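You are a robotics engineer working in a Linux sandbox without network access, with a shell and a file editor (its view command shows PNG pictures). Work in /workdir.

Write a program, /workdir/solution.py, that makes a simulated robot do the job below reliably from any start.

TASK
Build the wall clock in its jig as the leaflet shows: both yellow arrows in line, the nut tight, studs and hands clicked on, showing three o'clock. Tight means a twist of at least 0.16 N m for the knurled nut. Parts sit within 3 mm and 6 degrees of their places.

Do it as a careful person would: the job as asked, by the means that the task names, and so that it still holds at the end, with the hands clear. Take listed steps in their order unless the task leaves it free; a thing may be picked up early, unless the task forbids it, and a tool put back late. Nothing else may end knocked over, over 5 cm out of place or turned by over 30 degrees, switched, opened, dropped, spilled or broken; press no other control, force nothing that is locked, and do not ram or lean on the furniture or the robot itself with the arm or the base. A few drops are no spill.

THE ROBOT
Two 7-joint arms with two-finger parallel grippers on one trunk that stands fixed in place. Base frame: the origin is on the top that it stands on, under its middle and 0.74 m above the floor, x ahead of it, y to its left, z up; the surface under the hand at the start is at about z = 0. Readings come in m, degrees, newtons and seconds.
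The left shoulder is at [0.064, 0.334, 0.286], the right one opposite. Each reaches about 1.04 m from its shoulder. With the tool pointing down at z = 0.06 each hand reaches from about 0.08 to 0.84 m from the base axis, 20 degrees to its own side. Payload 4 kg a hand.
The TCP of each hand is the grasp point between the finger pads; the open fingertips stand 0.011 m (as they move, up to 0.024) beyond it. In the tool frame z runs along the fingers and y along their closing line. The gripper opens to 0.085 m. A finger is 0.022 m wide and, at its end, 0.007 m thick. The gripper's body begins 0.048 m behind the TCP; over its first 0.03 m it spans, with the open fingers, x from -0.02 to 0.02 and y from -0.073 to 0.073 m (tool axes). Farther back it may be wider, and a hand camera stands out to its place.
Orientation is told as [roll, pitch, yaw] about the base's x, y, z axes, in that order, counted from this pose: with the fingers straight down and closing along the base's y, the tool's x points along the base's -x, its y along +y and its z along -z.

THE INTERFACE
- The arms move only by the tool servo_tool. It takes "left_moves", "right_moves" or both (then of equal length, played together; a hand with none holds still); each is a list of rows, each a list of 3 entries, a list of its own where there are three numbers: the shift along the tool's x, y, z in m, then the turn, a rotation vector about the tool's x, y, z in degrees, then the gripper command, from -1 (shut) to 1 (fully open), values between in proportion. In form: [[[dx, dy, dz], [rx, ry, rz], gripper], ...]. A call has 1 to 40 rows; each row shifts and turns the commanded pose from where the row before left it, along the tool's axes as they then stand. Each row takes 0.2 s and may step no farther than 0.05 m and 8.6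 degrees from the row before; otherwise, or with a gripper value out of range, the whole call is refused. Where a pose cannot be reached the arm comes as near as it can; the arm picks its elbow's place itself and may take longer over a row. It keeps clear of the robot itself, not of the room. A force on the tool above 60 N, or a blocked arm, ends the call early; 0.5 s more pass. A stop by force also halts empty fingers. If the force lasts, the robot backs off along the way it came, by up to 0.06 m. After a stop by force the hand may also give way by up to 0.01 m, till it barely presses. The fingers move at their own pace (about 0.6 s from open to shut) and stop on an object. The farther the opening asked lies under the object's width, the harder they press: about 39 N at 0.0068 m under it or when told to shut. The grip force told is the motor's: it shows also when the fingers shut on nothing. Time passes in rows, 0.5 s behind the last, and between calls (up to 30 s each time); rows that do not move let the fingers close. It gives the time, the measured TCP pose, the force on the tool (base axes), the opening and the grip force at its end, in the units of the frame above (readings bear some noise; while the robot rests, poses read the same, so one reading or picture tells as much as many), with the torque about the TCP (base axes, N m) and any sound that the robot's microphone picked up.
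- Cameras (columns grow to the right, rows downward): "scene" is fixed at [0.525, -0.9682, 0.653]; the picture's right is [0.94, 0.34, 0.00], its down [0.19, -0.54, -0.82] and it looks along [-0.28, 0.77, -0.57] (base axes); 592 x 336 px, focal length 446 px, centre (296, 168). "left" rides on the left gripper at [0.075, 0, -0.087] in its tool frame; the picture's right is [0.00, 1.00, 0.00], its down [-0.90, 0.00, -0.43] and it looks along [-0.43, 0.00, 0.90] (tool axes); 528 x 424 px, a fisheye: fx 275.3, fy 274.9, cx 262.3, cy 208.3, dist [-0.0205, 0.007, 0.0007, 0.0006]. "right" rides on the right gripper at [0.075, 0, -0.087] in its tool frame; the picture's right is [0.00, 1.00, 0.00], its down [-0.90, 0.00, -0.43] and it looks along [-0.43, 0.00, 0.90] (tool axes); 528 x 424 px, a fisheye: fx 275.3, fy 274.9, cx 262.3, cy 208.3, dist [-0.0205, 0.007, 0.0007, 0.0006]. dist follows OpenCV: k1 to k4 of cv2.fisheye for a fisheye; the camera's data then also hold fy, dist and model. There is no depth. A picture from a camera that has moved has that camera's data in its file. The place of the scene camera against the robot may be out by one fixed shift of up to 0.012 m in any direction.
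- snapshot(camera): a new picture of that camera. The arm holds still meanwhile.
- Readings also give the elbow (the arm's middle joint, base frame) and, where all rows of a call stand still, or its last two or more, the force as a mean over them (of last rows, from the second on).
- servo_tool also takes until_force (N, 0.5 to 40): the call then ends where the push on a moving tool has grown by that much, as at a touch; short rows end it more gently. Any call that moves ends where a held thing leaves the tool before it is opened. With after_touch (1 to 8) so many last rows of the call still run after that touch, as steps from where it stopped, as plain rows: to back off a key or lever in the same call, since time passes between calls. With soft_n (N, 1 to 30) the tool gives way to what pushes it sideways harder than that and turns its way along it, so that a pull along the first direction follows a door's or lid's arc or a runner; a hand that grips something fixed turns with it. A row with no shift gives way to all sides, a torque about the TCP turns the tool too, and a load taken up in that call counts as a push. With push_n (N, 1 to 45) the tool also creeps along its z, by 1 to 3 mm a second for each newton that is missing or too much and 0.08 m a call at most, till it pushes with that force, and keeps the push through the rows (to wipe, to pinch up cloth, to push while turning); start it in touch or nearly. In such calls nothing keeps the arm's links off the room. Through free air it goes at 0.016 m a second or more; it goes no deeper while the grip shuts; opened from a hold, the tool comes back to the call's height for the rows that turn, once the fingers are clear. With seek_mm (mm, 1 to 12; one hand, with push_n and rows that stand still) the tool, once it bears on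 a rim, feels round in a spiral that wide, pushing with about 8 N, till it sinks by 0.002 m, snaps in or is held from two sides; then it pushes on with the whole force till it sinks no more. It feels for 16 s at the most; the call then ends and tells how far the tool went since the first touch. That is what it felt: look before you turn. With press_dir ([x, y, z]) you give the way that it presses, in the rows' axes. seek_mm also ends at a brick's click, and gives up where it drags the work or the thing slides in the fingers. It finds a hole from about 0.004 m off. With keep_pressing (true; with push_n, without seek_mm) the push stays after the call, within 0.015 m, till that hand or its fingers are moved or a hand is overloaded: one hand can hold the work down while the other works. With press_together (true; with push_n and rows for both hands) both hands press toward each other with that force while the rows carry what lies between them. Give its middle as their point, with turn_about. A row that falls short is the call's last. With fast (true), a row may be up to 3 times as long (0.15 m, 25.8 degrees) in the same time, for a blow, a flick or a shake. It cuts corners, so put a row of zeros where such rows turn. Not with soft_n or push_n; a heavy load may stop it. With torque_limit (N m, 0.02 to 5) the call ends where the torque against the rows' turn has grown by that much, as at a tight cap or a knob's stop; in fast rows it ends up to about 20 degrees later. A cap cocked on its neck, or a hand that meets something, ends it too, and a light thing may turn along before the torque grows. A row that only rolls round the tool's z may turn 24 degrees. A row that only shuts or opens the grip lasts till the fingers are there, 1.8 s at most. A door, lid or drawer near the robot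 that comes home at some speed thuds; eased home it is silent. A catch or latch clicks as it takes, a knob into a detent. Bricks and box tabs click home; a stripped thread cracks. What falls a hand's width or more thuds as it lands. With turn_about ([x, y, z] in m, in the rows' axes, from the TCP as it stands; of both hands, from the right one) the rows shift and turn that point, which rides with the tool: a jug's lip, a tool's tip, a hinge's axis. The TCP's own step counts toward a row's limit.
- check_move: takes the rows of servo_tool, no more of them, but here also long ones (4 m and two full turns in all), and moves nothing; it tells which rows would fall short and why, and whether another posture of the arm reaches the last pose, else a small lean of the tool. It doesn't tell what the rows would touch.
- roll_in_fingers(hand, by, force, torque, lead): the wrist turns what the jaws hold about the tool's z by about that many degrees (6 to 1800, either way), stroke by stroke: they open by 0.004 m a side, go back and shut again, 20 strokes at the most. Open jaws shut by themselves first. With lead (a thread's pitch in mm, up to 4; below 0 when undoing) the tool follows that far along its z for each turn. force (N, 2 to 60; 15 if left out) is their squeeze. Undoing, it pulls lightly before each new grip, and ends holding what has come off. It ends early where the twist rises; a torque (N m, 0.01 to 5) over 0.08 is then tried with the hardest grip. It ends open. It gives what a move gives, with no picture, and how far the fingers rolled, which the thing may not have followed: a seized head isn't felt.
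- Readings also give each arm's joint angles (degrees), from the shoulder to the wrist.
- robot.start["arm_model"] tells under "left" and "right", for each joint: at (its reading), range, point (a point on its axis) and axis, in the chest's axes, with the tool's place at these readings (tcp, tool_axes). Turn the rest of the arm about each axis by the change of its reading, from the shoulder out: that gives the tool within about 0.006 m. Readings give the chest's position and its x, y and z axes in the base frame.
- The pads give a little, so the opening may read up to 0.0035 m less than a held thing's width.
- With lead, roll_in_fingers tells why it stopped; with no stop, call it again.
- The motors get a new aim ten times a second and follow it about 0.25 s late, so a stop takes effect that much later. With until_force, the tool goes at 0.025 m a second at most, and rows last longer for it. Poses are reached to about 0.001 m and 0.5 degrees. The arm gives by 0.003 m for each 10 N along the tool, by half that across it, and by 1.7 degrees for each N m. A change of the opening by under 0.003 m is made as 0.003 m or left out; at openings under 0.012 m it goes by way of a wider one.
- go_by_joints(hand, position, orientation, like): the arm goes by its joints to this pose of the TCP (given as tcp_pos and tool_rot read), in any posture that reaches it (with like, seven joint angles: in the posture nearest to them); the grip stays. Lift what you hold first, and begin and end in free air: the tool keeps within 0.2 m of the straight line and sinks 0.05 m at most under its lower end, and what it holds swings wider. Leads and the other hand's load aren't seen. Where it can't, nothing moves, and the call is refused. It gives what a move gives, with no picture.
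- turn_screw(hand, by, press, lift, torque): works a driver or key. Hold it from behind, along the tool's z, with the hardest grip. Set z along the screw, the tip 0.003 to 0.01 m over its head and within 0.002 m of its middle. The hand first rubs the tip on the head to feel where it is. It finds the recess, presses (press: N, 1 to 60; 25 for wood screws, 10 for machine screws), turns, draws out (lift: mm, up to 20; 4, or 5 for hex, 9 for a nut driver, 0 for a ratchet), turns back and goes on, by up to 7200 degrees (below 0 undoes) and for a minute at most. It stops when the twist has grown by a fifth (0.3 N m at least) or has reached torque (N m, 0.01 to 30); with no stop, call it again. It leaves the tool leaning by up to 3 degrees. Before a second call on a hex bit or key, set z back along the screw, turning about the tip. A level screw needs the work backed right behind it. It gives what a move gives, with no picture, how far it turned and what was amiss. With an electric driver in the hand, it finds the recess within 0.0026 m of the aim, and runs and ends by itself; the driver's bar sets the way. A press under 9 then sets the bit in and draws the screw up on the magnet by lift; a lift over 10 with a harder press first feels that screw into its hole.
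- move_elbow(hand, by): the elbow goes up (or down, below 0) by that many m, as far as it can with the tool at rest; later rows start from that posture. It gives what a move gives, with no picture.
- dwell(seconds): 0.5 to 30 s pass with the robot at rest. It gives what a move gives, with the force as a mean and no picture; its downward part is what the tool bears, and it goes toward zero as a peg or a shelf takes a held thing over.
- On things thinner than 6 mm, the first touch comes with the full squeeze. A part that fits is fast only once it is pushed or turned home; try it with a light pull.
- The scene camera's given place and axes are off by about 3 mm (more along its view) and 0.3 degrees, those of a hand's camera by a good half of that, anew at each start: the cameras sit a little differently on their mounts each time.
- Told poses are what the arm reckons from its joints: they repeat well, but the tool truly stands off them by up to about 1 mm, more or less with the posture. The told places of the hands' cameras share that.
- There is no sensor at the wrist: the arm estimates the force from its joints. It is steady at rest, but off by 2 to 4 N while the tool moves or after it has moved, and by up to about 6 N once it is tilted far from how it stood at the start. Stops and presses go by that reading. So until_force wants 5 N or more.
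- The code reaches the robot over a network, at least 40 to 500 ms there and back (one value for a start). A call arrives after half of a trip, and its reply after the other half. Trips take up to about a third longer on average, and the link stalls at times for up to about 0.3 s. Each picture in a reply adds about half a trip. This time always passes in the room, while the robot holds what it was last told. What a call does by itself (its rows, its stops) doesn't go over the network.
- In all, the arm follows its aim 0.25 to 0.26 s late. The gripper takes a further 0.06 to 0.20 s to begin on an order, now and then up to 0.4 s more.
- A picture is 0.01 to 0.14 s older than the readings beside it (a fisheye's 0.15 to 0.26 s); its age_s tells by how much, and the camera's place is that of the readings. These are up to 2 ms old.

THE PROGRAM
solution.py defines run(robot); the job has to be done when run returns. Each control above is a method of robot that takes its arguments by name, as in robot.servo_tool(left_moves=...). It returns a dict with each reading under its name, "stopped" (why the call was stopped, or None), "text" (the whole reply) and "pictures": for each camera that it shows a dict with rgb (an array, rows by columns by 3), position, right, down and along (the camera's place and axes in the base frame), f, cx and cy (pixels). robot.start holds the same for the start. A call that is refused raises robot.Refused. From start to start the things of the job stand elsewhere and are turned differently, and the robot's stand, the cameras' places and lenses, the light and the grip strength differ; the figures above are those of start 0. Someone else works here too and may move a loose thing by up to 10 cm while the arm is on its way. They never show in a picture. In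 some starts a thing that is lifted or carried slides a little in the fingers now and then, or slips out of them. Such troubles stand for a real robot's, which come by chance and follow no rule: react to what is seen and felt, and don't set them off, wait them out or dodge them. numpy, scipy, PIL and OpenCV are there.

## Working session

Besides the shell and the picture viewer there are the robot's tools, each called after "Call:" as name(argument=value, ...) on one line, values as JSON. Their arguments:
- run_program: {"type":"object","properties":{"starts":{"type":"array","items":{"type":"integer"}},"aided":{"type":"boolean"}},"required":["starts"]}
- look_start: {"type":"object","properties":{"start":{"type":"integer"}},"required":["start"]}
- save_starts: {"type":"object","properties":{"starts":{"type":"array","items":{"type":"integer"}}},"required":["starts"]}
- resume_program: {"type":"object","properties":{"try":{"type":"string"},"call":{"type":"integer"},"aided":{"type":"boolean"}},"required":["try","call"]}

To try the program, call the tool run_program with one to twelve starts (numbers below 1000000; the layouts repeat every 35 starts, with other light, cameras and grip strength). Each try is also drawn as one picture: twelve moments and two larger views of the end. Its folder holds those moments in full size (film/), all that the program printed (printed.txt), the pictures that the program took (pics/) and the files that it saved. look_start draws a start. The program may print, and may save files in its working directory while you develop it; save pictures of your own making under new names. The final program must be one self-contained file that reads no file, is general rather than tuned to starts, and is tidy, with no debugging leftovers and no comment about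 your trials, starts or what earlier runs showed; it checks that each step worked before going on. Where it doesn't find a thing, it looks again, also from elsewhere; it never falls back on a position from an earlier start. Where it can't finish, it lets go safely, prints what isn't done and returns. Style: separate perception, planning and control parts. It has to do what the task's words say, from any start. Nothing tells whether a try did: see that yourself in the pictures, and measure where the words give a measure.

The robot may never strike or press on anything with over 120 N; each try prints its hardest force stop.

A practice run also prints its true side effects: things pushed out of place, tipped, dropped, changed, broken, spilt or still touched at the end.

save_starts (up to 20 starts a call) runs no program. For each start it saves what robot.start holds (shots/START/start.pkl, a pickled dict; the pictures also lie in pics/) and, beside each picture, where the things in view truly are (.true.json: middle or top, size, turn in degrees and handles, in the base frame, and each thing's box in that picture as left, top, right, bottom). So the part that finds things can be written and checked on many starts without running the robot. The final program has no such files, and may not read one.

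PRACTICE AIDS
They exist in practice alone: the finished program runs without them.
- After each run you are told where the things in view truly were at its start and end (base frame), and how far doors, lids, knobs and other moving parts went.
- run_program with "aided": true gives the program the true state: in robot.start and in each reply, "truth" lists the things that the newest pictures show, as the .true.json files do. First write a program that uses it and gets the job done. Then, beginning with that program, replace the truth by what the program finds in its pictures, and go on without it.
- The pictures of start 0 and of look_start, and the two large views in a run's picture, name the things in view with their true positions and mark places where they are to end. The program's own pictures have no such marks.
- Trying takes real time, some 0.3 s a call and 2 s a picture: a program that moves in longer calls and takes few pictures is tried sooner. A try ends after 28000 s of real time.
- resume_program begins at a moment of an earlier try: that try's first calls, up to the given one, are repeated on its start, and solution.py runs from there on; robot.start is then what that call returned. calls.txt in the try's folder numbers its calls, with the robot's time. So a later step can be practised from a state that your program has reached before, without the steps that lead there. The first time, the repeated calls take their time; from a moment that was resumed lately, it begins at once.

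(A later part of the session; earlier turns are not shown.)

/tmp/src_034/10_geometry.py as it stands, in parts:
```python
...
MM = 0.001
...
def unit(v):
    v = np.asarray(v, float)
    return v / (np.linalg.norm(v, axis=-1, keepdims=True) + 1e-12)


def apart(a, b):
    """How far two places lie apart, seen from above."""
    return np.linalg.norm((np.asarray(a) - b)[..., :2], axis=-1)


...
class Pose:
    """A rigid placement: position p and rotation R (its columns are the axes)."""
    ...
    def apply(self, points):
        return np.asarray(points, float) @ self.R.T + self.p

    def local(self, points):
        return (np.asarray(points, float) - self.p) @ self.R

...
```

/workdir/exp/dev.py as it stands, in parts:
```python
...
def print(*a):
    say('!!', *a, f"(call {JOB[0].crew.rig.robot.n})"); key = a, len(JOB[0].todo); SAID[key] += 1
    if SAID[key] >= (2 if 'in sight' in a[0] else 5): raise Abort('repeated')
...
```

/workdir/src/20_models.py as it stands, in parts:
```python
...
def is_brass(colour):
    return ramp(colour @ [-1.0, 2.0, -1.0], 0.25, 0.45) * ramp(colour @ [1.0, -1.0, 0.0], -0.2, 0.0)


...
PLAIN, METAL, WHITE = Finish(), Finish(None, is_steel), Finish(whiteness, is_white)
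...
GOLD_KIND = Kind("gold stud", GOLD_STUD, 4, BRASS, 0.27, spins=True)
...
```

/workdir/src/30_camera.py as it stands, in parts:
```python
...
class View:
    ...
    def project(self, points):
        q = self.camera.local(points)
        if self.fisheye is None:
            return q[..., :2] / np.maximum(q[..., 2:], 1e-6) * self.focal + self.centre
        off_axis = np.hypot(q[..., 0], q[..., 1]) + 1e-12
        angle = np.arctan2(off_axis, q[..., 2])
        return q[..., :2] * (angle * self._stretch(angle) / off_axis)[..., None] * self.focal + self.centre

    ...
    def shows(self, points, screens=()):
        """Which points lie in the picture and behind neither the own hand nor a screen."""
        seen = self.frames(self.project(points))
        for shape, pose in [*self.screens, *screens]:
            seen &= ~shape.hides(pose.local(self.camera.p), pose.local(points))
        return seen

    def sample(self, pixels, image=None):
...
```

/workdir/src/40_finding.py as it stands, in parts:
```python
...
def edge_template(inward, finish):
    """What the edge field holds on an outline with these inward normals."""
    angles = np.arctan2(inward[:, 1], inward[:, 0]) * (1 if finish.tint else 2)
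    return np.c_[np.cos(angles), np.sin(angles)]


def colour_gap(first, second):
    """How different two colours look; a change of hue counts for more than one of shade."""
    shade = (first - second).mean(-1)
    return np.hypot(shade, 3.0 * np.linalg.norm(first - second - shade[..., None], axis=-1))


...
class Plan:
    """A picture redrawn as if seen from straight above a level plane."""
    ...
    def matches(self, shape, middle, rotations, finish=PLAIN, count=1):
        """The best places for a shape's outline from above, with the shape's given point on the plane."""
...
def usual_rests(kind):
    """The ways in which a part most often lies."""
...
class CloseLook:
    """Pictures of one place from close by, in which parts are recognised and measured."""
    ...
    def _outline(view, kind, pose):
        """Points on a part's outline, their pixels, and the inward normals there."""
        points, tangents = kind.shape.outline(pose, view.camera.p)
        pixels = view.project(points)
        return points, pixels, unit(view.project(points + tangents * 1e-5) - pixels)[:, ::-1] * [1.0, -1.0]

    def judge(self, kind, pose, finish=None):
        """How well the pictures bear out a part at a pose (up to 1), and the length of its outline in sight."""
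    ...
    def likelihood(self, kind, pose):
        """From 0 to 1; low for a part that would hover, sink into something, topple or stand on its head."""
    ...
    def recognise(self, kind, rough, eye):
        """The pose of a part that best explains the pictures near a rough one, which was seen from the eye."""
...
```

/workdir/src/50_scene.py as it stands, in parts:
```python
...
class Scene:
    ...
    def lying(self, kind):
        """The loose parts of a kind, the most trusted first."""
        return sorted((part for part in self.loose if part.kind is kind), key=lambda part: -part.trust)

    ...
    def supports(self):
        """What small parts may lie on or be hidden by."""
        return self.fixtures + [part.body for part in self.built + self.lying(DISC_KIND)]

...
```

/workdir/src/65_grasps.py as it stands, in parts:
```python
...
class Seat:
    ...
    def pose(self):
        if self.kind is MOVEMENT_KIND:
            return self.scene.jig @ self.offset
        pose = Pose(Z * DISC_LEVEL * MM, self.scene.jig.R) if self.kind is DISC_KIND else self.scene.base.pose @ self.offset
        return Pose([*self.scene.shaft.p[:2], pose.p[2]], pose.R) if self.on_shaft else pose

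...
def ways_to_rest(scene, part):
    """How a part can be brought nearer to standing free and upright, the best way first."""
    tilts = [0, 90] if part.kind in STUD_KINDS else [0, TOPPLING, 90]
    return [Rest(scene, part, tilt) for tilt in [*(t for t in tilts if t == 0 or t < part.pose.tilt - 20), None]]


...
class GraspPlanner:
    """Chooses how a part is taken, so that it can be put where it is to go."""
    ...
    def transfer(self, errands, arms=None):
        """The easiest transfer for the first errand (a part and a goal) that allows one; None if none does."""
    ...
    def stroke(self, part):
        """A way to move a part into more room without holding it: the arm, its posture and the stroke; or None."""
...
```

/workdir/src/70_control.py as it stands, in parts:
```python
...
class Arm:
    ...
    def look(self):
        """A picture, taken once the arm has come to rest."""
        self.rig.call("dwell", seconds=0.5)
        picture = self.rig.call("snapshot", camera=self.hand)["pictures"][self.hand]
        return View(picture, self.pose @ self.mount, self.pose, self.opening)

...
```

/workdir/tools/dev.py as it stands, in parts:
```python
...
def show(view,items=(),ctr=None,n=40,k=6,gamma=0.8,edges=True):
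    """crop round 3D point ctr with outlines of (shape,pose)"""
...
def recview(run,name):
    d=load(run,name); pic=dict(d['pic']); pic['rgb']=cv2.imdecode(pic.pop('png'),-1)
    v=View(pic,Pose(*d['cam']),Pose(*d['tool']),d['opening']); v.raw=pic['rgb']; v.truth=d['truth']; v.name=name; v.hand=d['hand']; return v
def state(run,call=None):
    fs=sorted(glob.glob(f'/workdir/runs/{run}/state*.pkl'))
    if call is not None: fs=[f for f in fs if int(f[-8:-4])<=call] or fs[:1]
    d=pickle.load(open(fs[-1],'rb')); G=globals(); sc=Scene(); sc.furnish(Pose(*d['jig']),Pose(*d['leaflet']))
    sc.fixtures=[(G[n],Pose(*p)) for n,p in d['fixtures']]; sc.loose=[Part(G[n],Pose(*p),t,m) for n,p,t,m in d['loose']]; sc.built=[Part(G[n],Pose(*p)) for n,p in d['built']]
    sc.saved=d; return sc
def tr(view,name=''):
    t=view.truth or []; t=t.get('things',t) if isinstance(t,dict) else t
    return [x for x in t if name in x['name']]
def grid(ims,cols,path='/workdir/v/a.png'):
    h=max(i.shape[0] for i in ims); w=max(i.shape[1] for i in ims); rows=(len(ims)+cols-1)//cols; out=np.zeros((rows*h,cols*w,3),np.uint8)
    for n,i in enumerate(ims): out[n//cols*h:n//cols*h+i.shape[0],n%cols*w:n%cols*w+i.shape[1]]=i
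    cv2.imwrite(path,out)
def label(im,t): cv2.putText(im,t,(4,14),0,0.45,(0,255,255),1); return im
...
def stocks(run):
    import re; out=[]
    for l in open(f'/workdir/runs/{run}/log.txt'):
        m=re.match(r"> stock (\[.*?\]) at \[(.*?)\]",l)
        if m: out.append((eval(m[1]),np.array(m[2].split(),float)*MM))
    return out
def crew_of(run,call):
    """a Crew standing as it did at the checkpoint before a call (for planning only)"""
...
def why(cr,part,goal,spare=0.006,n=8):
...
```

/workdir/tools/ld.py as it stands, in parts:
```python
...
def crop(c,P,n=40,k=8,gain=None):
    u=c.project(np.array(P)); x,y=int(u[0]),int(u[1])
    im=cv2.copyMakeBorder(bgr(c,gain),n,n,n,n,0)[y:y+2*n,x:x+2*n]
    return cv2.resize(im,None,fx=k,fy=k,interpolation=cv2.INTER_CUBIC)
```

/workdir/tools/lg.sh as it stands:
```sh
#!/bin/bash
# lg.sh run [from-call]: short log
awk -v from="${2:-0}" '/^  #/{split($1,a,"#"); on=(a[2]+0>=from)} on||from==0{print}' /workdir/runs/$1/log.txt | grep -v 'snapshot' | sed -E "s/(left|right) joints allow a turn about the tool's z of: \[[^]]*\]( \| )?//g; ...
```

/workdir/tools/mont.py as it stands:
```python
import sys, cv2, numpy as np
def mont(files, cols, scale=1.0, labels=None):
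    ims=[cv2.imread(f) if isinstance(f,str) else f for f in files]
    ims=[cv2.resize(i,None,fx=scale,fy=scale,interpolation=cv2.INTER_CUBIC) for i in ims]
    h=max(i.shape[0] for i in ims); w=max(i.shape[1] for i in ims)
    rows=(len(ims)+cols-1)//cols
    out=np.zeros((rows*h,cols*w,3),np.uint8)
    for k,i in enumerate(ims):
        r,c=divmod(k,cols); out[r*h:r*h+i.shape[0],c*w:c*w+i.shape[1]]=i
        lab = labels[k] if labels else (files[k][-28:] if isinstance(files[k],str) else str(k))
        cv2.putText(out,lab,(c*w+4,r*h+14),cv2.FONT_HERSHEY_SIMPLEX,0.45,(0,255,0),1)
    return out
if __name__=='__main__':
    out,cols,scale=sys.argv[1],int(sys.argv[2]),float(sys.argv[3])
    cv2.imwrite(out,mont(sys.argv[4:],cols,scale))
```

```bash
cd /workdir && grep -v '^ ' runs/047_start209/log.txt | sed -n '22,27p;40,49p' | sed 's/ cpu.*//; s/  */ /g' | cut -c1-170; sh tools/lg.sh 047_start218 566 190 | grep -v 'TEXT stops' | grep -v dwell | head -16;  sh tools/lg.sh 047_start218 606 190 | grep -v 'TEXT stops' | grep -v dwell | grep -v refit | head -44 | sed 's/ cpu.*//'
```

```text
== clear t=372 call 188
> move white stud@[100.7 56.6 6. ] tilt 90 yaw 132.3 tr 0.39 -> rest None right cost 0.2 slant 90 spare 6.0 w 11.8
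> confirm v0192 True white stud@[101. 56.7 6. ] tilt 90 yaw 132.7 tr 0.39
== clear t=409 call 202
> stock ['v0205', 'v0208'] at [141.5 71.2 6.2]: ['whit 1.00'] white stud@[143.1 72. 6. ] tilt 90 yaw -104.5 tr 0.44
== movement t=416 call 208
> stock ['v0259', 'v0262'] at [20. 62. 12.]: [] gold stud@[-13.1 70.6 11.7] tilt 0 yaw 25.2 tr 0.54
> stock ['v0265', 'v0268'] at [-35. 62. 12.]: [] 
> stock ['v0271', 'v0274'] at [-62. -0. 12.]: [] 
> stock ['v0277', 'v0280'] at [-35. -62. 12.]: [] 
> stock ['v0283', 'v0286'] at [ 20. -62. 12.]: [] 
> stock ['v0289', 'v0292'] at [ 75. -32. 12.]: [] white stud@[119.6 -78. 6.1] tilt 90 yaw -30.3 tr 0.55
== clear t=544 call 292
== disc t=544 call 292
> refit v0295 True movement@[ 0.2 -0.8 40. ] tilt 0 yaw -0.2 tr 1.00
> disc seen [ 60. 214.8 49.9] yaw 25.5 tilt 0.8 guess [ 59.9 215.4 49.6]
 #566 go_by_joints {} t=1256.0 r n=0 p=[ 373.2 -183.9 126.8] r=[0.0, -0.1, 57.3] F=[-1.1, 0.5, -0.7] w=0.0177 g=24.6 
> load v0568 gold stud score 0.47 shift [-0.2 0. 0. ] turn [-0.1 1.2 0.1]
> refit v0568 True disc@[-0.4 0.1 52.1] tilt 0 yaw -2.8 tr 1.00 cpu 0.2
 #569 {} t=1258.9 r n=3 p=[ 373.1 -184.6 101.3] r=[0.0, -1.5, 57.3] F=[0.1, 1.2, -0.2] w=0.0177 g=24.5 
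 #570 {'until_force': 18.0} t=1261.8 r n=14 p=[ 375. -181.2 92. ] r=[-0.1, -2.2, 57.4] F=[-1.1, 1.0, 3.8] w=0.017 g=24.8 STOP11
 #571 {} t=1262.6 r n=1 p=[ 375.1 -181.1 93.3] r=[-0.1, -2.2, 57.4] F=[-1.3, 0.5, -0.2] w=0.017 g=24.9 
 #572 {'push_n': 18.0, 'seek_mm': 4, 'press_dir': [0.038387809087519945, 0.0017440419130017263, 0.9992613944465509]} t=1270.9 r n=2 p=[ 374.9 -178.9 91.7] r=[-2.4, -1.5, 57.2] F=[-1.0, 0.4, 
 TEXT the right tool went since the first touch: [-0.0001, 0.0023, -0.0002] | stopped in row 2 (right hand): it sank and bears again, or is held from two sides; the commanded pose is now the
 #573 {} t=1271.8 r n=1 p=[ 374.7 -178.8 93.5] r=[-2.3, -1.5, 57.2] F=[-1.0, 0.9, -1.1] w=0.017 g=24.8 
 #574 {'push_n': 18.0, 'seek_mm': 4, 'press_dir': [0.026176948307873153, 0.04011804036957269, 0.9988519961506768]} t=1280.8 r n=2 p=[ 377.5 -178.5 91. ] r=[-0.4, -0.8, 57.4] F=[-1.6, 0.1, 2.
 TEXT the right tool went since the first touch: [0.002, 0.0003, -0.0005] | stopped in row 2 (right hand): it sank and bears again, or is held from two sides; the commanded pose is now the m
 #575 {} t=1281.8 r n=1 p=[ 377.4 -178.4 89.9] r=[-0.4, -0.8, 57.3] F=[-1.1, -0.5, -0.2] w=0.0301 g=0.1 
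 #576 {} t=1283.2 r n=3 p=[ 376.8 -179. 135.4] r=[-0.4, -0.8, 57.3] F=[0.3, 0.2, -0.2] w=0.0301 g=0.1 
> refit v0578 True disc@[ 0.4 0.2 52.1] tilt 0 yaw -2.3 tr 1.00 cpu 0.2
> onseat ['v0578'] gold stud score 0.02 off [ 0.4 0. 13.5] yaw -0.4 cpu 0.3
 #579 {} t=1286.8 r n=4 p=[ 434.1 -180.7 153.7] r=[-0.1, 0.1, 57.0] F=[-2.0, 0.3, -0.3] w=0.0301 g=0.1 
> load v0607 gold stud score 0.38 shift [-0.2 -0. 0. ] turn [0. 2.6 0.1]
 #608 {} t=1328.1 r n=3 p=[ 370.6 -185.8 102.4] r=[-0.1, 9.4, 52.9] F=[-1.4, -0.4, -0.4] w=0.018 g=25.2 
 #609 {'until_force': 18.0} t=1330.4 r n=14 p=[ 371.5 -186.3 96.3] r=[-0.3, 9.1, 52.9] F=[-0.1, -0.6, 1.9] w=0.018 g=25.3 STOP8
 #610 {} t=1331.2 r n=1 p=[ 371.3 -186.4 98.5] r=[-0.3, 9.1, 52.9] F=[-0.1, 0.7, -2.1] w=0.018 g=25.0 
 #611 {'push_n': 18.0, 'seek_mm': 4, 'press_dir': [-0.15815806725448356, 0.005170062978792085, 0.9874002715267611]} t=1339.1 r n=2 p=[ 370.3 -185.6 96.1] r=[-1.5, 9.4, 53.0] F=[0.8, -0.5, 1.
 TEXT the right tool went since the first touch: [-0.0012, 0.0007, -0.0005] | stopped in row 2 (right hand): it sank and bears again, or is held from two sides; the commanded pose is now the
 #612 {} t=1340.0 r n=1 p=[ 370.2 -185.7 99.6] r=[-1.5, 9.4, 53.0] F=[0.0, -0.6, -1.1] w=0.018 g=25.0 
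 #613 {'push_n': 18.0, 'seek_mm': 4, 'press_dir': [-0.16332596224162224, 0.02582544847637231, 0.9862340879673761]} t=1357.2 r n=2 p=[ 368.8 -187.7 95.1] r=[-2.3, 8.5, 53.5] F=[4.3, 0.2, 6.1]
 TEXT the right tool went since the first touch: [-0.0017, -0.002, -0.003]
 #614 {} t=1358.8 r n=1 p=[ 368.7 -187.6 95.2] r=[-2.3, 8.5, 53.5] F=[-0.2, 0.2, 0.2] w=0.0295 g=0.1 
 #615 {} t=1360.1 r n=3 p=[ 366.8 -186. 136.6] r=[-2.2, 8.8, 53.6] F=[0.6, 0.8, 0.1] w=0.0295 g=0.0 
> onseat ['v0617'] gold stud score 0.63 off [ 0.2 -0.7 0.3] yaw 0.2
> finish gold stud@[ -3.4 -74. 66.5] tilt 0 yaw -61.7 tr 1.00
 #618 {} t=1363.1 r n=1 p=[ 367. -186.3 135.8] r=[-1.7, 8.8, 53.6] F=[0.1, 0.1, 0.3] w=0.0264 g=0.0 
 #619 {} t=1364.7 r n=4 p=[ 373.3 -183.8 136.2] r=[0.3, 0.4, 42.2] F=[-0.2, 0.5, -0.9] w=0.0264 g=0.0 
 #622 {} t=1367.4 r n=3 p=[ 372.1 -183.6 108.7] r=[0.3, 0.5, 42.2] F=[0.0, 0.1, 1.5] w=0.0264 g=0.0 
 #623 {'until_force': 6.0} t=1368.9 r n=4 p=[ 372.5 -183.4 96.7] r=[0.3, 0.4, 42.2] F=[-0.2, 0.3, 1.0] w=0.0264 g=0.1 
 #624 {} t=1369.9 r n=1 p=[ 372.5 -183.5 96.8] r=[0.3, -0.1, 42.2] F=[-0.3, 1.0, 0.6] w=0.018 g=24.4 
 #625 {'until_force': 18.0} t=1371.7 r n=10 p=[ 372.7 -183.4 95.8] r=[0.3, 0.0, 42.2] F=[-0.8, 0.7, 2.1] w=0.018 g=24.3 STOP6
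 #626 {} t=1372.8 r n=1 p=[ 372.6 -183.4 95.7] r=[0.3, 0.0, 42.2] F=[-0.7, 0.8, 0.9] w=0.0276 g=0.1 
 #627 {} t=1373.8 r n=2 p=[ 372.1 -183.7 136.1] r=[0.2, -0.1, 42.2] F=[0.7, 0.7, -0.7] w=0.0276 g=0.0 
> drive home False swing 0.0
 #628 {} t=1374.7 r n=1 p=[ 372. -183.7 135.7] r=[0.3, 0.0, 42.2] F=[0.6, 0.1, -0.5] w=0.0276 g=0.1 
 #629 {} t=1378.1 r n=14 p=[ 372. -183.6 136.2] r=[0.0, -0.1, 132.2] F=[-1.0, 0.4, 0.7] w=0.0276 g=0.1 
 #632 {} t=1380.9 r n=3 p=[ 372.2 -183.5 108.7] r=[0.0, -0.1, 132.1] F=[0.0, -0.1, 1.1] w=0.0276 g=0.0 
 #633 {'until_force': 6.0} t=1382.1 r n=4 p=[ 372.3 -183.6 107.3] r=[-0.1, -0.1, 132.0] F=[-0.2, 0.9, 1.7] w=0.0279 g=0.0 STOP3
 #634 {} t=1383.2 r n=1 p=[ 372.1 -183.7 107.1] r=[-0.1, -0.1, 132.0] F=[0.2, -0.3, 0.5] w=0.0 g=20.4 
 #635 {} t=1384.4 r n=1 p=[ 372.3 -183.6 108.3] r=[-0.2, 0.0, 132.0] F=[0.2, -0.5, 2.6] w=0.0279 g=0.7 
 #636 {} t=1385.4 r n=2 p=[ 372. -183.4 147.9] r=[-0.2, 0.0, 132.0] F=[-0.3, -0.7, -0.2] w=0.0279 g=0.1 
> drive home False swing 0.0
 #637 {} t=1386.5 r n=1 p=[ 371.9 -183.4 147.5] r=[-0.1, 0.0, 132.0] F=[-0.6, -0.6, 0.1] w=0.0 g=20.7 
 #638 {} t=1387.8 r n=3 p=[ 373.3 -183.4 138.1] r=[-0.1, -0.1, 132.0] F=[-0.2, -0.2, 2.2] w=0.0 g=19.8 
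 #641 {} t=1390.5 r n=3 p=[ 371.2 -183.9 105.9] r=[0.0, -0.1, 132.0] F=[0.3, 0.0, 0.4] w=0.0 g=20.1 
 #642 {'until_force': 18.0} t=1393.5 r n=18 p=[ 373.8 -183.3 98.5] r=[-0.3, 0.0, 132.0] F=[-0.1, 1.1, 1.6] w=0.0 g=20.3 STOP12
 TEXT heard: snap | STOP12
 #643 {} t=1394.6 r n=2 p=[ 371.6 -183.5 137.8] r=[0.1, 0.0, 132.0] F=[-0.2, 0.5, -1.1] w=0.0 g=19.7 
== stud at 6 t=1395 call 643
> move gold stud@[ 3. -73.2 72.3] tilt 45 yaw 13.0 tr 0.37 -> stud at 6 right cost 2.8 slant 0 spare 6.0 w 17.6
 #644 {} t=1397.7 r n=1 p=[ 371.7 -183.4 138.1] r=[0.2, 0.0, 132.0] F=[0.1, 0.6, -0.9] w=0.0301 g=0.1 
 #645 {} t=1401.0 r n=13 p=[ 403.5 -136.8 122.9] r=[-0.5, 45.2, 57.5] F=[0.1, -0.2, 1.1] w=0.0301 g=0.0 
> confirm v0647 False gold stud@[ 3. -73.2 72.3] tilt 45 yaw 13.0 tr 0.37
!! Setback: the gold stud isn't where it was. (call 647)
 #648 {'until_force': 15.0} t=1404.2 r n=4 p=[ 403.4 -137. 153.4] r=[-0.2, 45.1, 57.7] F=[0.0, 0.0, -0.4] w=0.0301 g=0.0 
== stud at 6 t=1404 call 648
```

```bash
cd /workdir && cat > /tmp/w5.py <<'EOF'
exec(open('/workdir/tools/dev.py').read())
r='047_start209'; cr=crew_of(r,292); sc=cr.scene
print([(b.kind.name,np.round(sc.jig.local(b.middle)*1000).tolist(),round(b.trust,2)) for b in sc.loose if apart(b.middle,sc.jig.p)<0.16])
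p=min(sc.lying(GOLD_KIND),key=lambda q:apart(q.middle,sc.jig.p)); print(sc.jig.local(p.pose.p)*1000,p.pose.tilt)
for g in ways_to_rest(sc,p)[-1:]:
    print(g.tilt,len(g.spots)); why(cr,p,g,0.002)
pl=GraspPlanner(cr); t0=time.time(); t=pl.transfer([(p,g) for g in ways_to_rest(sc,p)]); print(t and (t.arm.hand,t.cost,t.grasp.slant),time.time()-t0)
print(pl.stroke(p))
EOF
OMP_NUM_THREADS=1 python3 /tmp/w5.py; grep -v '^ ' runs/047_start209/log.txt | sed -n '14,24p;34,39p' | sed 's/ cpu.*//; s/  */ /g' | cut -c1-170; sed -n 175,215p src/20_models.py
```

```text
[('white stud', [121.0, -79.0, 6.0], np.float64(0.55)), ('white stud', [143.0, 71.0, 6.0], np.float64(0.44))]
[-194.10669974   49.99228422    6.46610717] 0.0023582153890234813
None 8
1676 grasps
left [('ok', 710), ('hand {7}', 664), ('no posture', 58), ("hand {7, 'TABLE'}", 51), ("hand {'JIG'}", 36), ('hand {4}', 30), ('links [5]', 29), ("hand {'MOVEMENT', 'JIG'}", 21)] bodies 32
right [('hand {32, 7}', 597), ('no posture', 308), ('ok', 256), ('hand {32}', 162), ('hand {7}', 67), ('links []', 43), ("hand {'JIG'}", 36), ("hand {32, 7, 'TABLE'}", 36)] bodies 32
('left', np.float64(0.387409364134787), 12.00204468489424) 2.4066195487976074
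(<__main__.Arm object at 0x7f20f0d8d940>, array([ 82.92829815,  46.79454504,  -0.00161347,  79.99838727,  -0.00002523,  53.20282298, -82.94410021]), Stroke(start=<__main__.Pose object at 0x7f20eeb45b50>, way=array([0.021, 0.   , 0.   ]), opening=0.0, press=0.0))
> inventory movement:1 minute hand:1 hour hand:1 knurled nut:1 rubber washer:1 steel washer:1 gold stud:3 white stud:8 disc:1 fixtures 4
> stock ['v0149', 'v0152'] at [75. 32. 12.]: [] white stud@[100.7 56.6 6. ] tilt 90 yaw 132.3 tr 0.39
> stock ['v0155', 'v0158'] at [20. 62. 12.]: [] gold stud@[-12.8 70.9 11.7] tilt 0 yaw -111.3 tr 0.44
> stock ['v0161', 'v0164'] at [-35. 62. 12.]: [] 
> stock ['v0167', 'v0170'] at [-62. -0. 12.]: [] 
> stock ['v0173', 'v0176'] at [-35. -62. 12.]: [] 
> stock ['v0179', 'v0182'] at [ 20. -62. 12.]: [] 
> stock ['v0185', 'v0188'] at [ 75. -32. 12.]: [] white stud@[119.6 -78. 6.1] tilt 90 yaw -30.3 tr 0.55
== clear t=372 call 188
> move white stud@[100.7 56.6 6. ] tilt 90 yaw 132.3 tr 0.39 -> rest None right cost 0.2 slant 90 spare 6.0 w 11.8
> confirm v0192 True white stud@[101. 56.7 6. ] tilt 90 yaw 132.7 tr 0.39
> confirm v0232 True rubber washer@[-100. -145.1 18.1] tilt 0 yaw 140.4 tr 0.80
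> load v0239 rubber washer score 0.69 shift [-0.4 0.1 0.1] turn [-1.7 2.7 0. ]
> refit v0239 True movement@[ 0.3 0.3 40. ] tilt 0 yaw -0.2 tr 1.00
> finish rubber washer@[ 0.3 0.3 72. ] tilt 0 yaw -44.9 tr 1.00
> refit v0247 True movement@[-0.3 0.1 40. ] tilt 0 yaw -0.2 tr 1.00
> stock ['v0253', 'v0256'] at [75. 32. 12.]: [] 
    for side in (-1, 1):
        for half_width, near, far, z in [(11, -inner, 7.2, (tip - 38, tip)), (7, 0, 13.5, (tip - 38, tip - 6)),
                                         (13.5, 0, 22, (tip - 45, tip - 38)), (20, 0, 32, (tip - 62, tip - 45))]:
            across = sorted([side * (gap + near), side * (gap + far + outer)])
            solids.append(box((-half_width - outer, half_width + outer), across, z))
    return solids


def palm_solids(opening, margin=0.0):
    half_span = max(66.0, opening / 2 / MM + 32)
    blocks = [((-20, 20), (-half_span, half_span), (-100, fingertip(opening) / MM - 62)),
              ((-32, 32), (-40, 40), (-100, -70)), ((-42, 42), (-43, 43), (-170, -100)),
              ((40, 102), (-22, 22), (-122, -80)), ((-62, -35), (-28, 28), (-122, -85)),
              ((40, 86), (-46, 46), (-168, -138))]
    return [box(*[(low - margin, high + margin) for low, high in block]) for block in blocks]


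def hand_outline(opening):
    """What of the own hand hides things from its camera."""
    palm = box((-22, 22), (-75, 75), (-100, fingertip(opening) / MM - 62))
    return Shape([*finger_solids(opening, 0.8, 1.0), palm], spacing=50)


def upright(points, radius):
    """A round bar between two points (m), as a shape with its pose."""
    low, high = np.array(points, float)
    length = np.linalg.norm(high - low) / MM
    return Shape([cylinder(radius, (0, length), sides=12)], spacing=500), Pose(low, shortest_turn(Z, high - low))


# What stands on the table as part of the robot's trunk: the mast and the arms' feet.
TRUNK = [(Shape([cylinder(49, (0, 42), sides=16), cylinder(28, (42, 90), sides=8),
                 box((-122, 72), (-32, 32), (88, 127))], spacing=500), Pose()),
         upright([(0.02, 0, 0.11), (-0.1, 0, 0.6)], 24),
         *[(Shape([cylinder(49, (0, 32), sides=12), cylinder(56, (32, 200), sides=12)], spacing=500),
            Pose([0.06, side, 0.0])) for side in (0.33, -0.33)]]
```

```bash
cd /workdir && cat src/80_crew.py | sed -n 60,141p; grep -v '^ ' runs/047_start218/log.txt | awk '/call 647/{f=1} f' | sed 's/ cpu.*//; s/  */ /g' | cut -c1-130 | head -44 | grep -v "load\|refit\|confirm"
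```

```text
        if alone:
            self.park(self.other(arm))
        self.active = arm
        self._travel(arm, posture, onward)

    def toll(self, arm):
        """What it costs to change over to an arm."""
        return 0.0 if arm is self.active else 0.6

    def effort(self, arm, posture):
        return arm.chain.effort(arm.joints, posture) + self.toll(arm)

    def easiest(self, moves, arms=None, clearance=0.008, enough=5):
        """Of the first moves (lists of poses) that an arm can make: the easiest, as arm, posture and move."""
        options = []
        for arm in arms or self.arms():
            mover = self.planner(arm)
            free = (move for move in moves(arm) if mover.hand_passes(move, clearance))
            posed = ((mover.posture_for(move[0], move[1:]), move) for move in free)
            possible = ((self.effort(arm, posture), arm, posture, move) for posture, move in posed
                        if posture is not None)
            options += itertools.islice(possible, enough)
            if options and min(option[0] for option in options) < 0.9:
                break
        if not options:
            raise Setback("no arm gets there")
        return min(options, key=lambda option: option[0])[1:]

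    def look_at(self, target, distances, baseline=0.0, arms=None, spin=0.0):
        """One picture of a place, or two from points a baseline apart."""
        screens = self.scene.screens()

        def in_sight(tool):
            eye = tool.apply(MOUNT.p)
            return not any(shape.hides(pose.local(eye), pose.local([target + Z * 0.004]))[0]
                           for shape, pose in screens if shape.distance(pose.local(target + Z * 0.004)) > 0)

        def moves(arm):
            for lean, distance, swing in itertools.product((0, 20, -15, 35, -60), distances, SWINGS):
                tool = viewpoint(target, distance, tool_down(arm.pose.yaw + spin + swing, lean))
                stops = [tool.shifted(side * tool.R[:, 1] * baseline / 2) for side in ((-1, 1) if baseline else (0,))]
                if all(stop.p[0] > REARMOST and in_sight(stop) for stop in stops):
                    yield sorted(stops, key=lambda stop: np.linalg.norm(stop.p - arm.pose.p))

        arm, posture, stops = self.easiest(moves, arms, clearance=0.012)
        self.go(arm, posture, stops[1:])
        views = [self.look(arm)]
        for stop in stops[1:]:
            arm.glide(stop)
            views.append(self.look(arm))
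        return views

    def look(self, arm):
        """A picture from where an arm stands, in which both arms count as screens."""
        view = arm.look()
        view.screens += [link for each in self.arms() for link in each.chain.bodies(each.joints, 50)[:2]]
        return view

    def calibrate(self, arm):
        """Finds where the camera truly sits on the hand by turning it over the jig."""
        over = Pose(self.scene.jig.p + Z * 0.135, tool_down(heading(self.scene.jig.p - arm.chain.shoulder)))
        mover = self.planner(arm)
        spins = np.array([110.0, 0.0, -110.0]) * (1 if arm.joints[6] > 0 else -1)
        for posture in arm.chain.postures(over):
            postures = [np.r_[posture[:6], spin] for spin in spins]
            if all(map(mover.fits, postures)):
                break
        else:
            raise Setback(f"the {arm.hand} hand doesn't fit over the jig")
        self.park(self.other(arm))
        self.active = arm
        self._travel(arm, postures[0], exact=True)
        views = [arm.look()]
        for posture in postures[1:]:
            arm.swing(posture)
            views.append(arm.look())
        fits = [fit_mount(views, arm.mount, JIG, self.scene.jig.shifted(direction(angle) * 4 * MM)) for angle in (0, 120, 240)]
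        mount, jig = max(fits, key=lambda fit: fit[1].score)
        if jig.score < 0.45:
            raise Setback(f"the jig doesn't show clearly to the {arm.hand} camera")
        arm.mount = mount
        return jig.pose
!! Setback: the gold stud isn't where it was. (call 647)
== stud at 6 t=1404 call 648
> stock ['v0651', 'v0654'] at [ 3.7 -73. 73. ]: ['gold 0.37'] gold stud@[ 11.7 -75.6 72.3] tilt 45 yaw -13.5 tr 0.41
> move gold stud@[ 11.7 -75.6 72.3] tilt 45 yaw -13.5 tr 0.41 -> stud at 6 left cost 3.2 slant 14 spare 6.0 w 17.6
== stud at 9 t=1444 call 670
> search gold stud missing 1 spared 0
> stock ['v0685', 'v0688'] at [106.9 -2.1 72. ]: ['gold 0.25'] white stud@[108.3 -53.9 6.1] tilt 90 yaw 50.3 tr 0.41
> stock ['v0737', 'v0740'] at [118.1 3.8 72. ]: ['gold 0.20'] white stud@[108.3 -53.9 6.1] tilt 90 yaw 50.3 tr 0.41
> stock ['v0743', 'v0746'] at [75. 32. 12.]: [] 
> stock ['v0749', 'v0752'] at [-62. -0. 12.]: [] 
> stock ['v0755', 'v0758'] at [ 20. -62. 12.]: [] 
> stock ['v0761', 'v0764'] at [ 75. -32. 12.]: [] 
> stock ['v0802', 'v0805'] at [114.3 -17.6 72. ]: ['gold 0.22'] 
!! Setback: no gold stud is in sight. (call 805)
== stud at 9 t=1712 call 805
> search gold stud missing 1 spared 0
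> stock ['v0814', 'v0817'] at [108.4 2.5 72. ]: ['gold 0.19'] 
> stock ['v0856', 'v0859'] at [102.7 -29.5 72. ]: ['gold 0.26'] white stud@[150.5 -77.7 6.1] tilt 90 yaw -35.6 tr 0.56
> stock ['v0862', 'v0865'] at [119.5 -15.5 72. ]: ['gold 0.17'] 
> stock ['v0868', 'v0871'] at [75. 32. 12.]: [] 
> stock ['v0875', 'v0878'] at [-62. -0. 12.]: [] 
> stock ['v0881', 'v0884'] at [ 20. -62. 12.]: [] 
> stock ['v0887', 'v0890'] at [ 75. -32. 12.]: [] 
> stock ['v0938', 'v0941'] at [103.4 18.5 72. ]: ['gold 0.27'] 
!! Setback: no gold stud is in sight. (call 941)
!! ABORT repeated
!! END 1993.8
```

```bash
cd /workdir && grep -v '^ ' runs/047_start218/log.txt | head -75 | grep  -E "\[\]|inventory|clear|== disc" | sed 's/ cpu.*//; s/  */ /g' | cut -c1-150 | head -24; cat > /tmp/w6.py <<'EOF'
exec(open('/workdir/tools/dev.py').read())
r='047_start218'; sc=state(r,0); c=sc.jig.apply([-0.063,-0.035,0.015]); ims=[]
for names,pl in stocks(r)[:45]:
    if apart(sc.jig.apply(pl),c)<0.06:
        for n in names:
            v=recview(r,n); t=[x for x in tr(v,'gold') if apart(np.array(x['centre']),c)<0.03]
            print(n,[(np.round(sc.jig.local(np.array(x['centre']))*1000,1).tolist(),x['tilt']) for x in t]); ims.append(label(show(v,[],c,35,4,gamma=0.7),n))
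grid(ims[:8],4)
EOF
OMP_NUM_THREADS=1 python3 /tmp/w6.py
```

```text
> inventory movement:1 minute hand:1 hour hand:1 knurled nut:1 rubber washer:1 steel washer:1 gold stud:4 white stud:8 disc:1 fixtures 4
== clear t=368 call 183
== clear t=412 call 188
> stock ['v0255', 'v0258'] at [75. 32. 12.]: [] 
> stock ['v0261', 'v0264'] at [20. 62. 12.]: [] 
> stock ['v0267', 'v0270'] at [-35. 62. 12.]: [] 
> stock ['v0273', 'v0276'] at [-62. -0. 12.]: [] 
> stock ['v0279', 'v0282'] at [-35. -62. 12.]: [] white stud@[ -8.4 -59.2 11.2] tilt 90 yaw -126.9 tr 0.62
> stock ['v0285', 'v0288'] at [ 20. -62. 12.]: [] white stud@[ -8.1 -59.1 11.2] tilt 90 yaw -125.7 tr 0.53; white stud@[ -3.7 -102.4 8.1] tilt 153 yaw
> stock ['v0291', 'v0294'] at [ 75. -32. 12.]: [] white stud@[108.1 -53.6 6.1] tilt 90 yaw 50.1 tr 0.44
== clear t=662 call 325
== clear t=716 call 336
== clear t=753 call 356
> stock ['v0408', 'v0411'] at [75. 32. 12.]: [] 
> stock ['v0414', 'v0417'] at [20. 62. 12.]: [] 
> stock ['v0420', 'v0423'] at [-35. 62. 12.]: [] 
> stock ['v0426', 'v0429'] at [-62. -0. 12.]: [] 
> stock ['v0432', 'v0435'] at [-35. -62. 12.]: [] 
> stock ['v0438', 'v0441'] at [ 20. -62. 12.]: [] 
> stock ['v0444', 'v0447'] at [ 75. -32. 12.]: [] white stud@[108.3 -53.9 6.1] tilt 90 yaw 50.3 tr 0.41
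== clear t=885 call 447
== disc t=885 call 447
v0070 []
v0073 []
v0118 []
v0121 []
v0191 []
v0194 []
v0206 []
v0209 []
v0273 []
v0276 []
v0279 []
v0282 []
v0339 []
v0342 []
v0426 []
v0429 []
v0432 []
v0435 []
v0749 []
v0752 []
```

View /workdir/v/a.png

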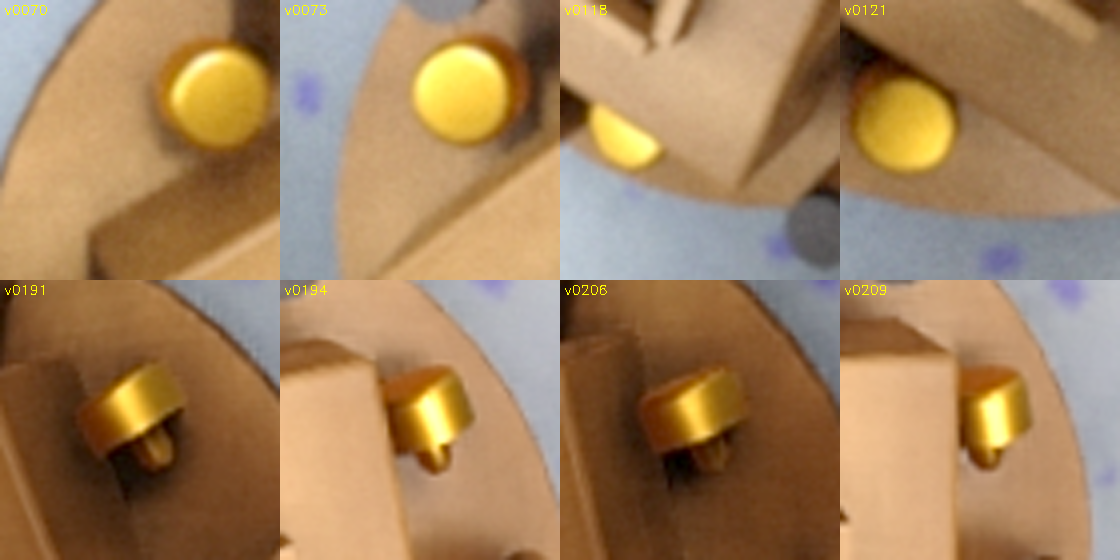

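```bash
cd /workdir && grep -v '^ ' runs/047_start218/log.txt | sed -n '/inventory/,/== movement/p' | sed 's/ cpu.*//; s/  */ /g' | cut -c1-150; cat > /tmp/w6.py <<'EOF'
exec(open('/workdir/tools/dev.py').read())
K=GOLD_KIND
def detail(look,P):
    out=[]
    for view in look.views:
        pts,px,inw=look._outline(view,K,P); sh=view.shows(pts+unit(view.camera.p-pts)*2*MM,look.supports); px,inw=px[sh],inw[sh]
        ins,outs=px+1.7*inw,px-2.2*inw
        ag=[(view.sample(px,look.field(view,f,0.6))*edge_template(inw,f)).sum(1).mean() for f in (K.finish,PLAIN)]
        out.append(f"shown {sh.mean():.2f} agree {ag[0]:.2f}/{ag[1]:.2f} contr {colour_gap(*(np.log(view.sample(s)+.05) for s in (ins,outs))).mean():.2f} hue {view.sample(ins,look.hue(view,K.finish)).mean():.2f}")
    return ' | '.join(out)
ims=[]
for r,call,c,prs in (('047_start218',0,(-63,-35,15),[(191,194),(206,209),(273,276),(279,282),(426,429),(432,435)]),('047_start209',0,(-13.7,71,14),[(155,158),(161,164),(265,268)]),('047_start207',495,(0.4,73.6,74),[(498,501)]),('047_start207',0,(195.5,-281,8),[(80,83)])):
    sc=state(r,call); c=sc.jig.apply(np.array(c)*MM)
    for pr in prs:
        vs=[recview(r,'v%04d'%n) for n in pr]; look=CloseLook(vs,sc.supports()); rough=Pose(c-K.middle)
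        f=look.recognise(K,rough,vs[0].camera.p)
        K2=copy.copy(K); K2.finish=PLAIN; g=look.recognise(K2,rough,vs[0].camera.p)
        leads=[[round(m.score,2) for m in Plan(v,c,0.095,sc.room[1:]).matches(K.shape,K.middle,usual_rests(K),K.finish,6) if apart(m.pose.apply(K.middle),c)<0.012] for v in vs]
        print(r[-3:],pr,'brass %.2f tilt %.0f lik %.2f'%(f.score,f.pose.tilt,look.likelihood(K,f.pose)),np.round(sc.jig.local(f.pose.apply(K.middle))*1000),'plain %.2f tilt %.0f'%(g.score,g.pose.tilt),np.round(sc.jig.local(g.pose.apply(K.middle))*1000),'rejudged %.2f'%look.judge(K,g.pose).score,leads); print('     ',detail(look,g.pose))
        ims+=[label(show(v,[(K.shape,g.pose)],c,25,3.6,gamma=0.7),v.name) for v in vs]
grid(ims,6)
EOF
OMP_NUM_THREADS=1 python3 /tmp/w6.py
```

```text
> inventory movement:1 minute hand:1 hour hand:1 knurled nut:1 rubber washer:1 steel washer:1 gold stud:4 white stud:8 disc:1 fixtures 4
== clear t=368 call 183
> shove gold stud@[-64.9 -20.9 11.7] tilt 0 yaw -13.8 tr 0.61
> stroke left from [-92.1 11.3 32.8] way [ -5. -20. 0.] open 0.05 press 0.0
> shoved True
== clear t=412 call 188
> stock ['v0191', 'v0194'] at [-64.9 -20.9 12.7]: ['gold 0.61'] white stud@[ -8.2 -59.1 11.2] tilt 90 yaw -127.9 tr 0.63
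> search gold stud missing 1 spared 0
> stock ['v0206', 'v0209'] at [-62.1 -35.6 12.1]: ['gold 0.19'] white stud@[ -8.2 -59.1 11.2] tilt 90 yaw -127.9 tr 0.63
> stock ['v0255', 'v0258'] at [75. 32. 12.]: [] 
> stock ['v0261', 'v0264'] at [20. 62. 12.]: [] 
> stock ['v0267', 'v0270'] at [-35. 62. 12.]: [] 
> stock ['v0273', 'v0276'] at [-62. -0. 12.]: [] 
> stock ['v0279', 'v0282'] at [-35. -62. 12.]: [] white stud@[ -8.4 -59.2 11.2] tilt 90 yaw -126.9 tr 0.62
> stock ['v0285', 'v0288'] at [ 20. -62. 12.]: [] white stud@[ -8.1 -59.1 11.2] tilt 90 yaw -125.7 tr 0.53; white stud@[ -3.7 -102.4 8.1] tilt 153 yaw
> stock ['v0291', 'v0294'] at [ 75. -32. 12.]: [] white stud@[108.1 -53.6 6.1] tilt 90 yaw 50.1 tr 0.44
> move white stud@[ -3.7 -102.4 8.1] tilt 153 yaw -117.5 tr 0.23 -> rest 90 right cost 3.3 slant 129 spare 6.0 w 11.8
> confirm v0324 False white stud@[ -3.7 -102.4 8.1] tilt 153 yaw -117.5 tr 0.23
!! Setback: the white stud isn't where it was. (call 324)
== clear t=662 call 325
> stock ['v0328', 'v0331'] at [ -4. -102.9 7. ]: ['whit 0.23'] white stud@[ -8.5 -59.2 11.2] tilt 90 yaw -126.5 tr 0.50
> search white stud missing 0 spared 0
> shove white stud@[ -8.5 -59.2 11.2] tilt 90 yaw -126.5 tr 0.50
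> stroke right from [-18.3 -64.2 41. ] way [ 21. -21. 0.] open 0.0 press 0.001
> shoved True
== clear t=716 call 336
> stock ['v0339', 'v0342'] at [ -9.3 -60.2 11.2]: ['whit 0.50'] white stud@[ 2. -67.5 11.2] tilt 90 yaw -126.0 tr 0.50
> move white stud@[ 2. -67.5 11.2] tilt 90 yaw -126.0 tr 0.50 -> rest None right cost 2.1 slant 90 spare 2.0 w 11.8
> confirm v0346 True white stud@[ 1.4 -67.9 11.2] tilt 90 yaw -124.8 tr 0.50
== clear t=753 call 356
> stock ['v0359', 'v0362'] at [127.6 84.9 4.2]: ['whit 1.00'] white stud@[126.8 87.3 6. ] tilt 90 yaw -85.4 tr 0.50
== movement t=759 call 362
218 (191, 194) brass 0.20 tilt 90 lik 0.91 [-63. -35.  16.] plain 0.34 tilt 90 [-63. -35.  16.] rejudged 0.20 [[0.25, 0.21], [0.25]]
      shown 1.00 agree 0.22/0.33 contr 1.18 hue 0.47 | shown 0.71 agree 0.36/0.43 contr 1.85 hue 0.72
218 (206, 209) brass 0.17 tilt 90 lik 0.92 [-63. -35.  15.] plain 0.30 tilt 149 [-63. -39.  19.] rejudged 0.13 [[0.2, 0.19], [0.24, 0.11]]
      shown 1.00 agree 0.19/0.38 contr 0.78 hue 0.41 | shown 0.76 agree 0.21/0.28 contr 1.30 hue 0.63
218 (273, 276) brass 0.00 tilt 0 lik 0.56 [-63. -35.  15.] plain 0.29 tilt 90 [-63. -35.  16.] rejudged 0.11 [[0.2], [0.23, 0.21]]
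      shown 0.71 agree 0.21/0.32 contr 1.36 hue 0.38 | shown 1.00 agree 0.23/0.34 contr 1.28 hue 0.56
218 (279, 282) brass 0.00 tilt 0 lik 0.56 [-63. -35.  15.] plain 0.33 tilt 45 [-63. -34.  14.] rejudged 0.19 [[0.26, 0.23], [0.22, 0.2, 0.18, 0.18]]
      shown 0.74 agree 0.37/0.52 contr 1.32 hue 0.60 | shown 0.45 agree 0.28/0.29 contr 1.23 hue 0.61
218 (426, 429) brass 0.15 tilt 90 lik 0.97 [-62. -34.  14.] plain 0.00 tilt 0 [-63. -35.  15.] rejudged 0.02 [[0.23, 0.21, 0.12], [0.22, 0.22]]
      shown 0.56 agree 0.21/0.25 contr 1.12 hue 0.44 | shown 1.00 agree 0.16/0.15 contr 0.85 hue 0.34
218 (432, 435) brass 0.30 tilt 90 lik 0.97 [-63. -35.  15.] plain 0.37 tilt 90 [-63. -35.  15.] rejudged 0.30 [[0.29, 0.21], [0.2, 0.19, 0.19, 0.18]]
      shown 0.76 agree 0.35/0.45 contr 1.79 hue 0.65 | shown 0.46 agree 0.32/0.32 contr 1.75 hue 0.95
209 (155, 158) brass 0.45 tilt 0 lik 0.93 [-13.  71.  14.] plain 0.61 tilt 0 [-13.  71.  14.] rejudged 0.45 [[0.39, 0.2, 0.11], [0.32, 0.16]]
      shown 1.00 agree 0.49/0.58 contr 1.63 hue 0.57 | shown 1.00 agree 0.48/0.69 contr 1.71 hue 0.62
209 (161, 164) brass 0.00 tilt 0 lik 0.83 [-14.  71.  14.] plain 0.66 tilt 0 [-13.  72.  15.] rejudged 0.05 [[], [0.35]]
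      shown 1.00 agree 0.05/0.79 contr 1.77 hue 0.01 | shown 1.00 agree 0.41/0.59 contr 1.97 hue 0.59
209 (265, 268) brass 0.22 tilt 45 lik 0.45 [-11.  72.  15.] plain 0.66 tilt 0 [-13.  71.  13.] rejudged 0.13 [[0.34], [0.38]]
      shown 1.00 agree 0.46/0.61 contr 1.73 hue 0.57 | shown 1.00 agree 0.29/0.79 contr 1.70 hue 0.16
207 (498, 501) brass 0.32 tilt 45 lik 0.94 [ 4. 72. 72.] plain 0.40 tilt 45 [ 4. 72. 72.] rejudged 0.32 [[0.42], [0.33, 0.26, 0.24]]
      shown 1.00 agree 0.39/0.49 contr 2.42 hue 0.65 | shown 1.00 agree 0.37/0.39 contr 3.20 hue 0.54
207 (80, 83) brass 0.36 tilt 45 lik 0.99 [ 197. -281.    7.] plain 0.51 tilt 45 [ 198. -281.    7.] rejudged 0.37 [[0.28, 0.26, 0.23], [0.27, 0.24]]
      shown 1.00 agree 0.40/0.50 contr 1.93 hue 0.55 | shown 1.00 agree 0.47/0.60 contr 2.14 hue 0.63
```

View /workdir/v/a.png

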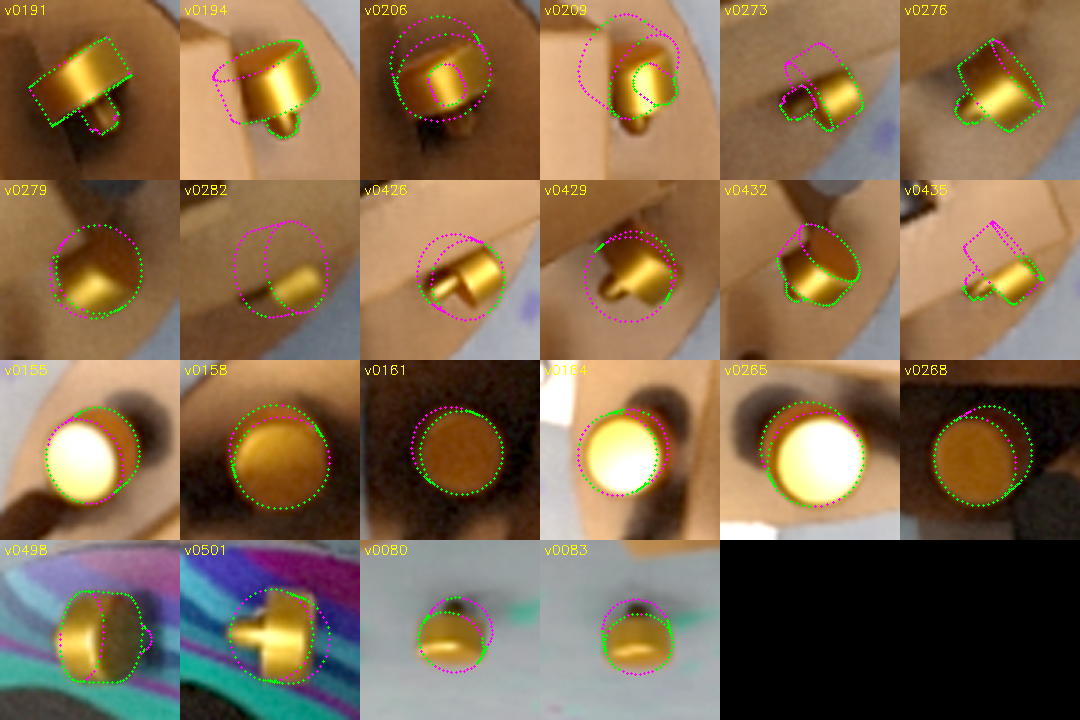

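```bash
cd /workdir && cat > /tmp/w7.py <<'EOF'
exec(open('/workdir/tools/dev.py').read())
v=recview('047_start207','v0080'); print([(x['tilt'],x['yaw'],x['centre']) for x in tr(v,'gold')])
rows=[]
for r,c,ns in (('047_start218',(-63,-35,15),[191,194,206,276,426,432]),('047_start209',(-13.7,71,14),[155,158,161,268]),('047_start207',(0.4,73.6,74),[498,501])):
    sc=state(r,0); c=sc.jig.apply(np.array(c)*MM)
    for n in ns:
        v=recview(r,'v%04d'%n); u=v.project(c).astype(int); crop=v.rgb[u[1]-25:u[1]+25,u[0]-25:u[0]+25]
        L=np.log(crop+0.05); L2=np.log(crop+0.02)
        g=lambda a,lo,hi: cv2.cvtColor((255*np.clip((a-lo)/(hi-lo),0,1)).astype(np.uint8),cv2.COLOR_GRAY2BGR)
        ims=[(255*np.clip(crop[...,::-1]/crop.max(),0,1)**0.7).astype(np.uint8),g(L@[1,0,-1],0,2.5),g(L@[0,1,-1],0,2),g(L@[-1,2,-1],-.2,1.2),g(L@[-.5,1.5,-1],-.2,1.6),g(is_brass(L),0,1)]
        rows.append(np.vstack([cv2.resize(i,None,fx=2,fy=2,interpolation=cv2.INTER_CUBIC) for i in ims]))
cv2.imwrite('/workdir/v/a.png',np.hstack(rows))
EOF
OMP_NUM_THREADS=1 python3 /tmp/w7.py
```

```text
[(0, -166.0, [0.272, -0.37, 0.008]), (0, 37.0, [0.658, -0.191, 0.008]), (0, -2.0, [0.543, -0.341, 0.008]), (0, 135.0, [0.215, -0.189, 0.008])]
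```

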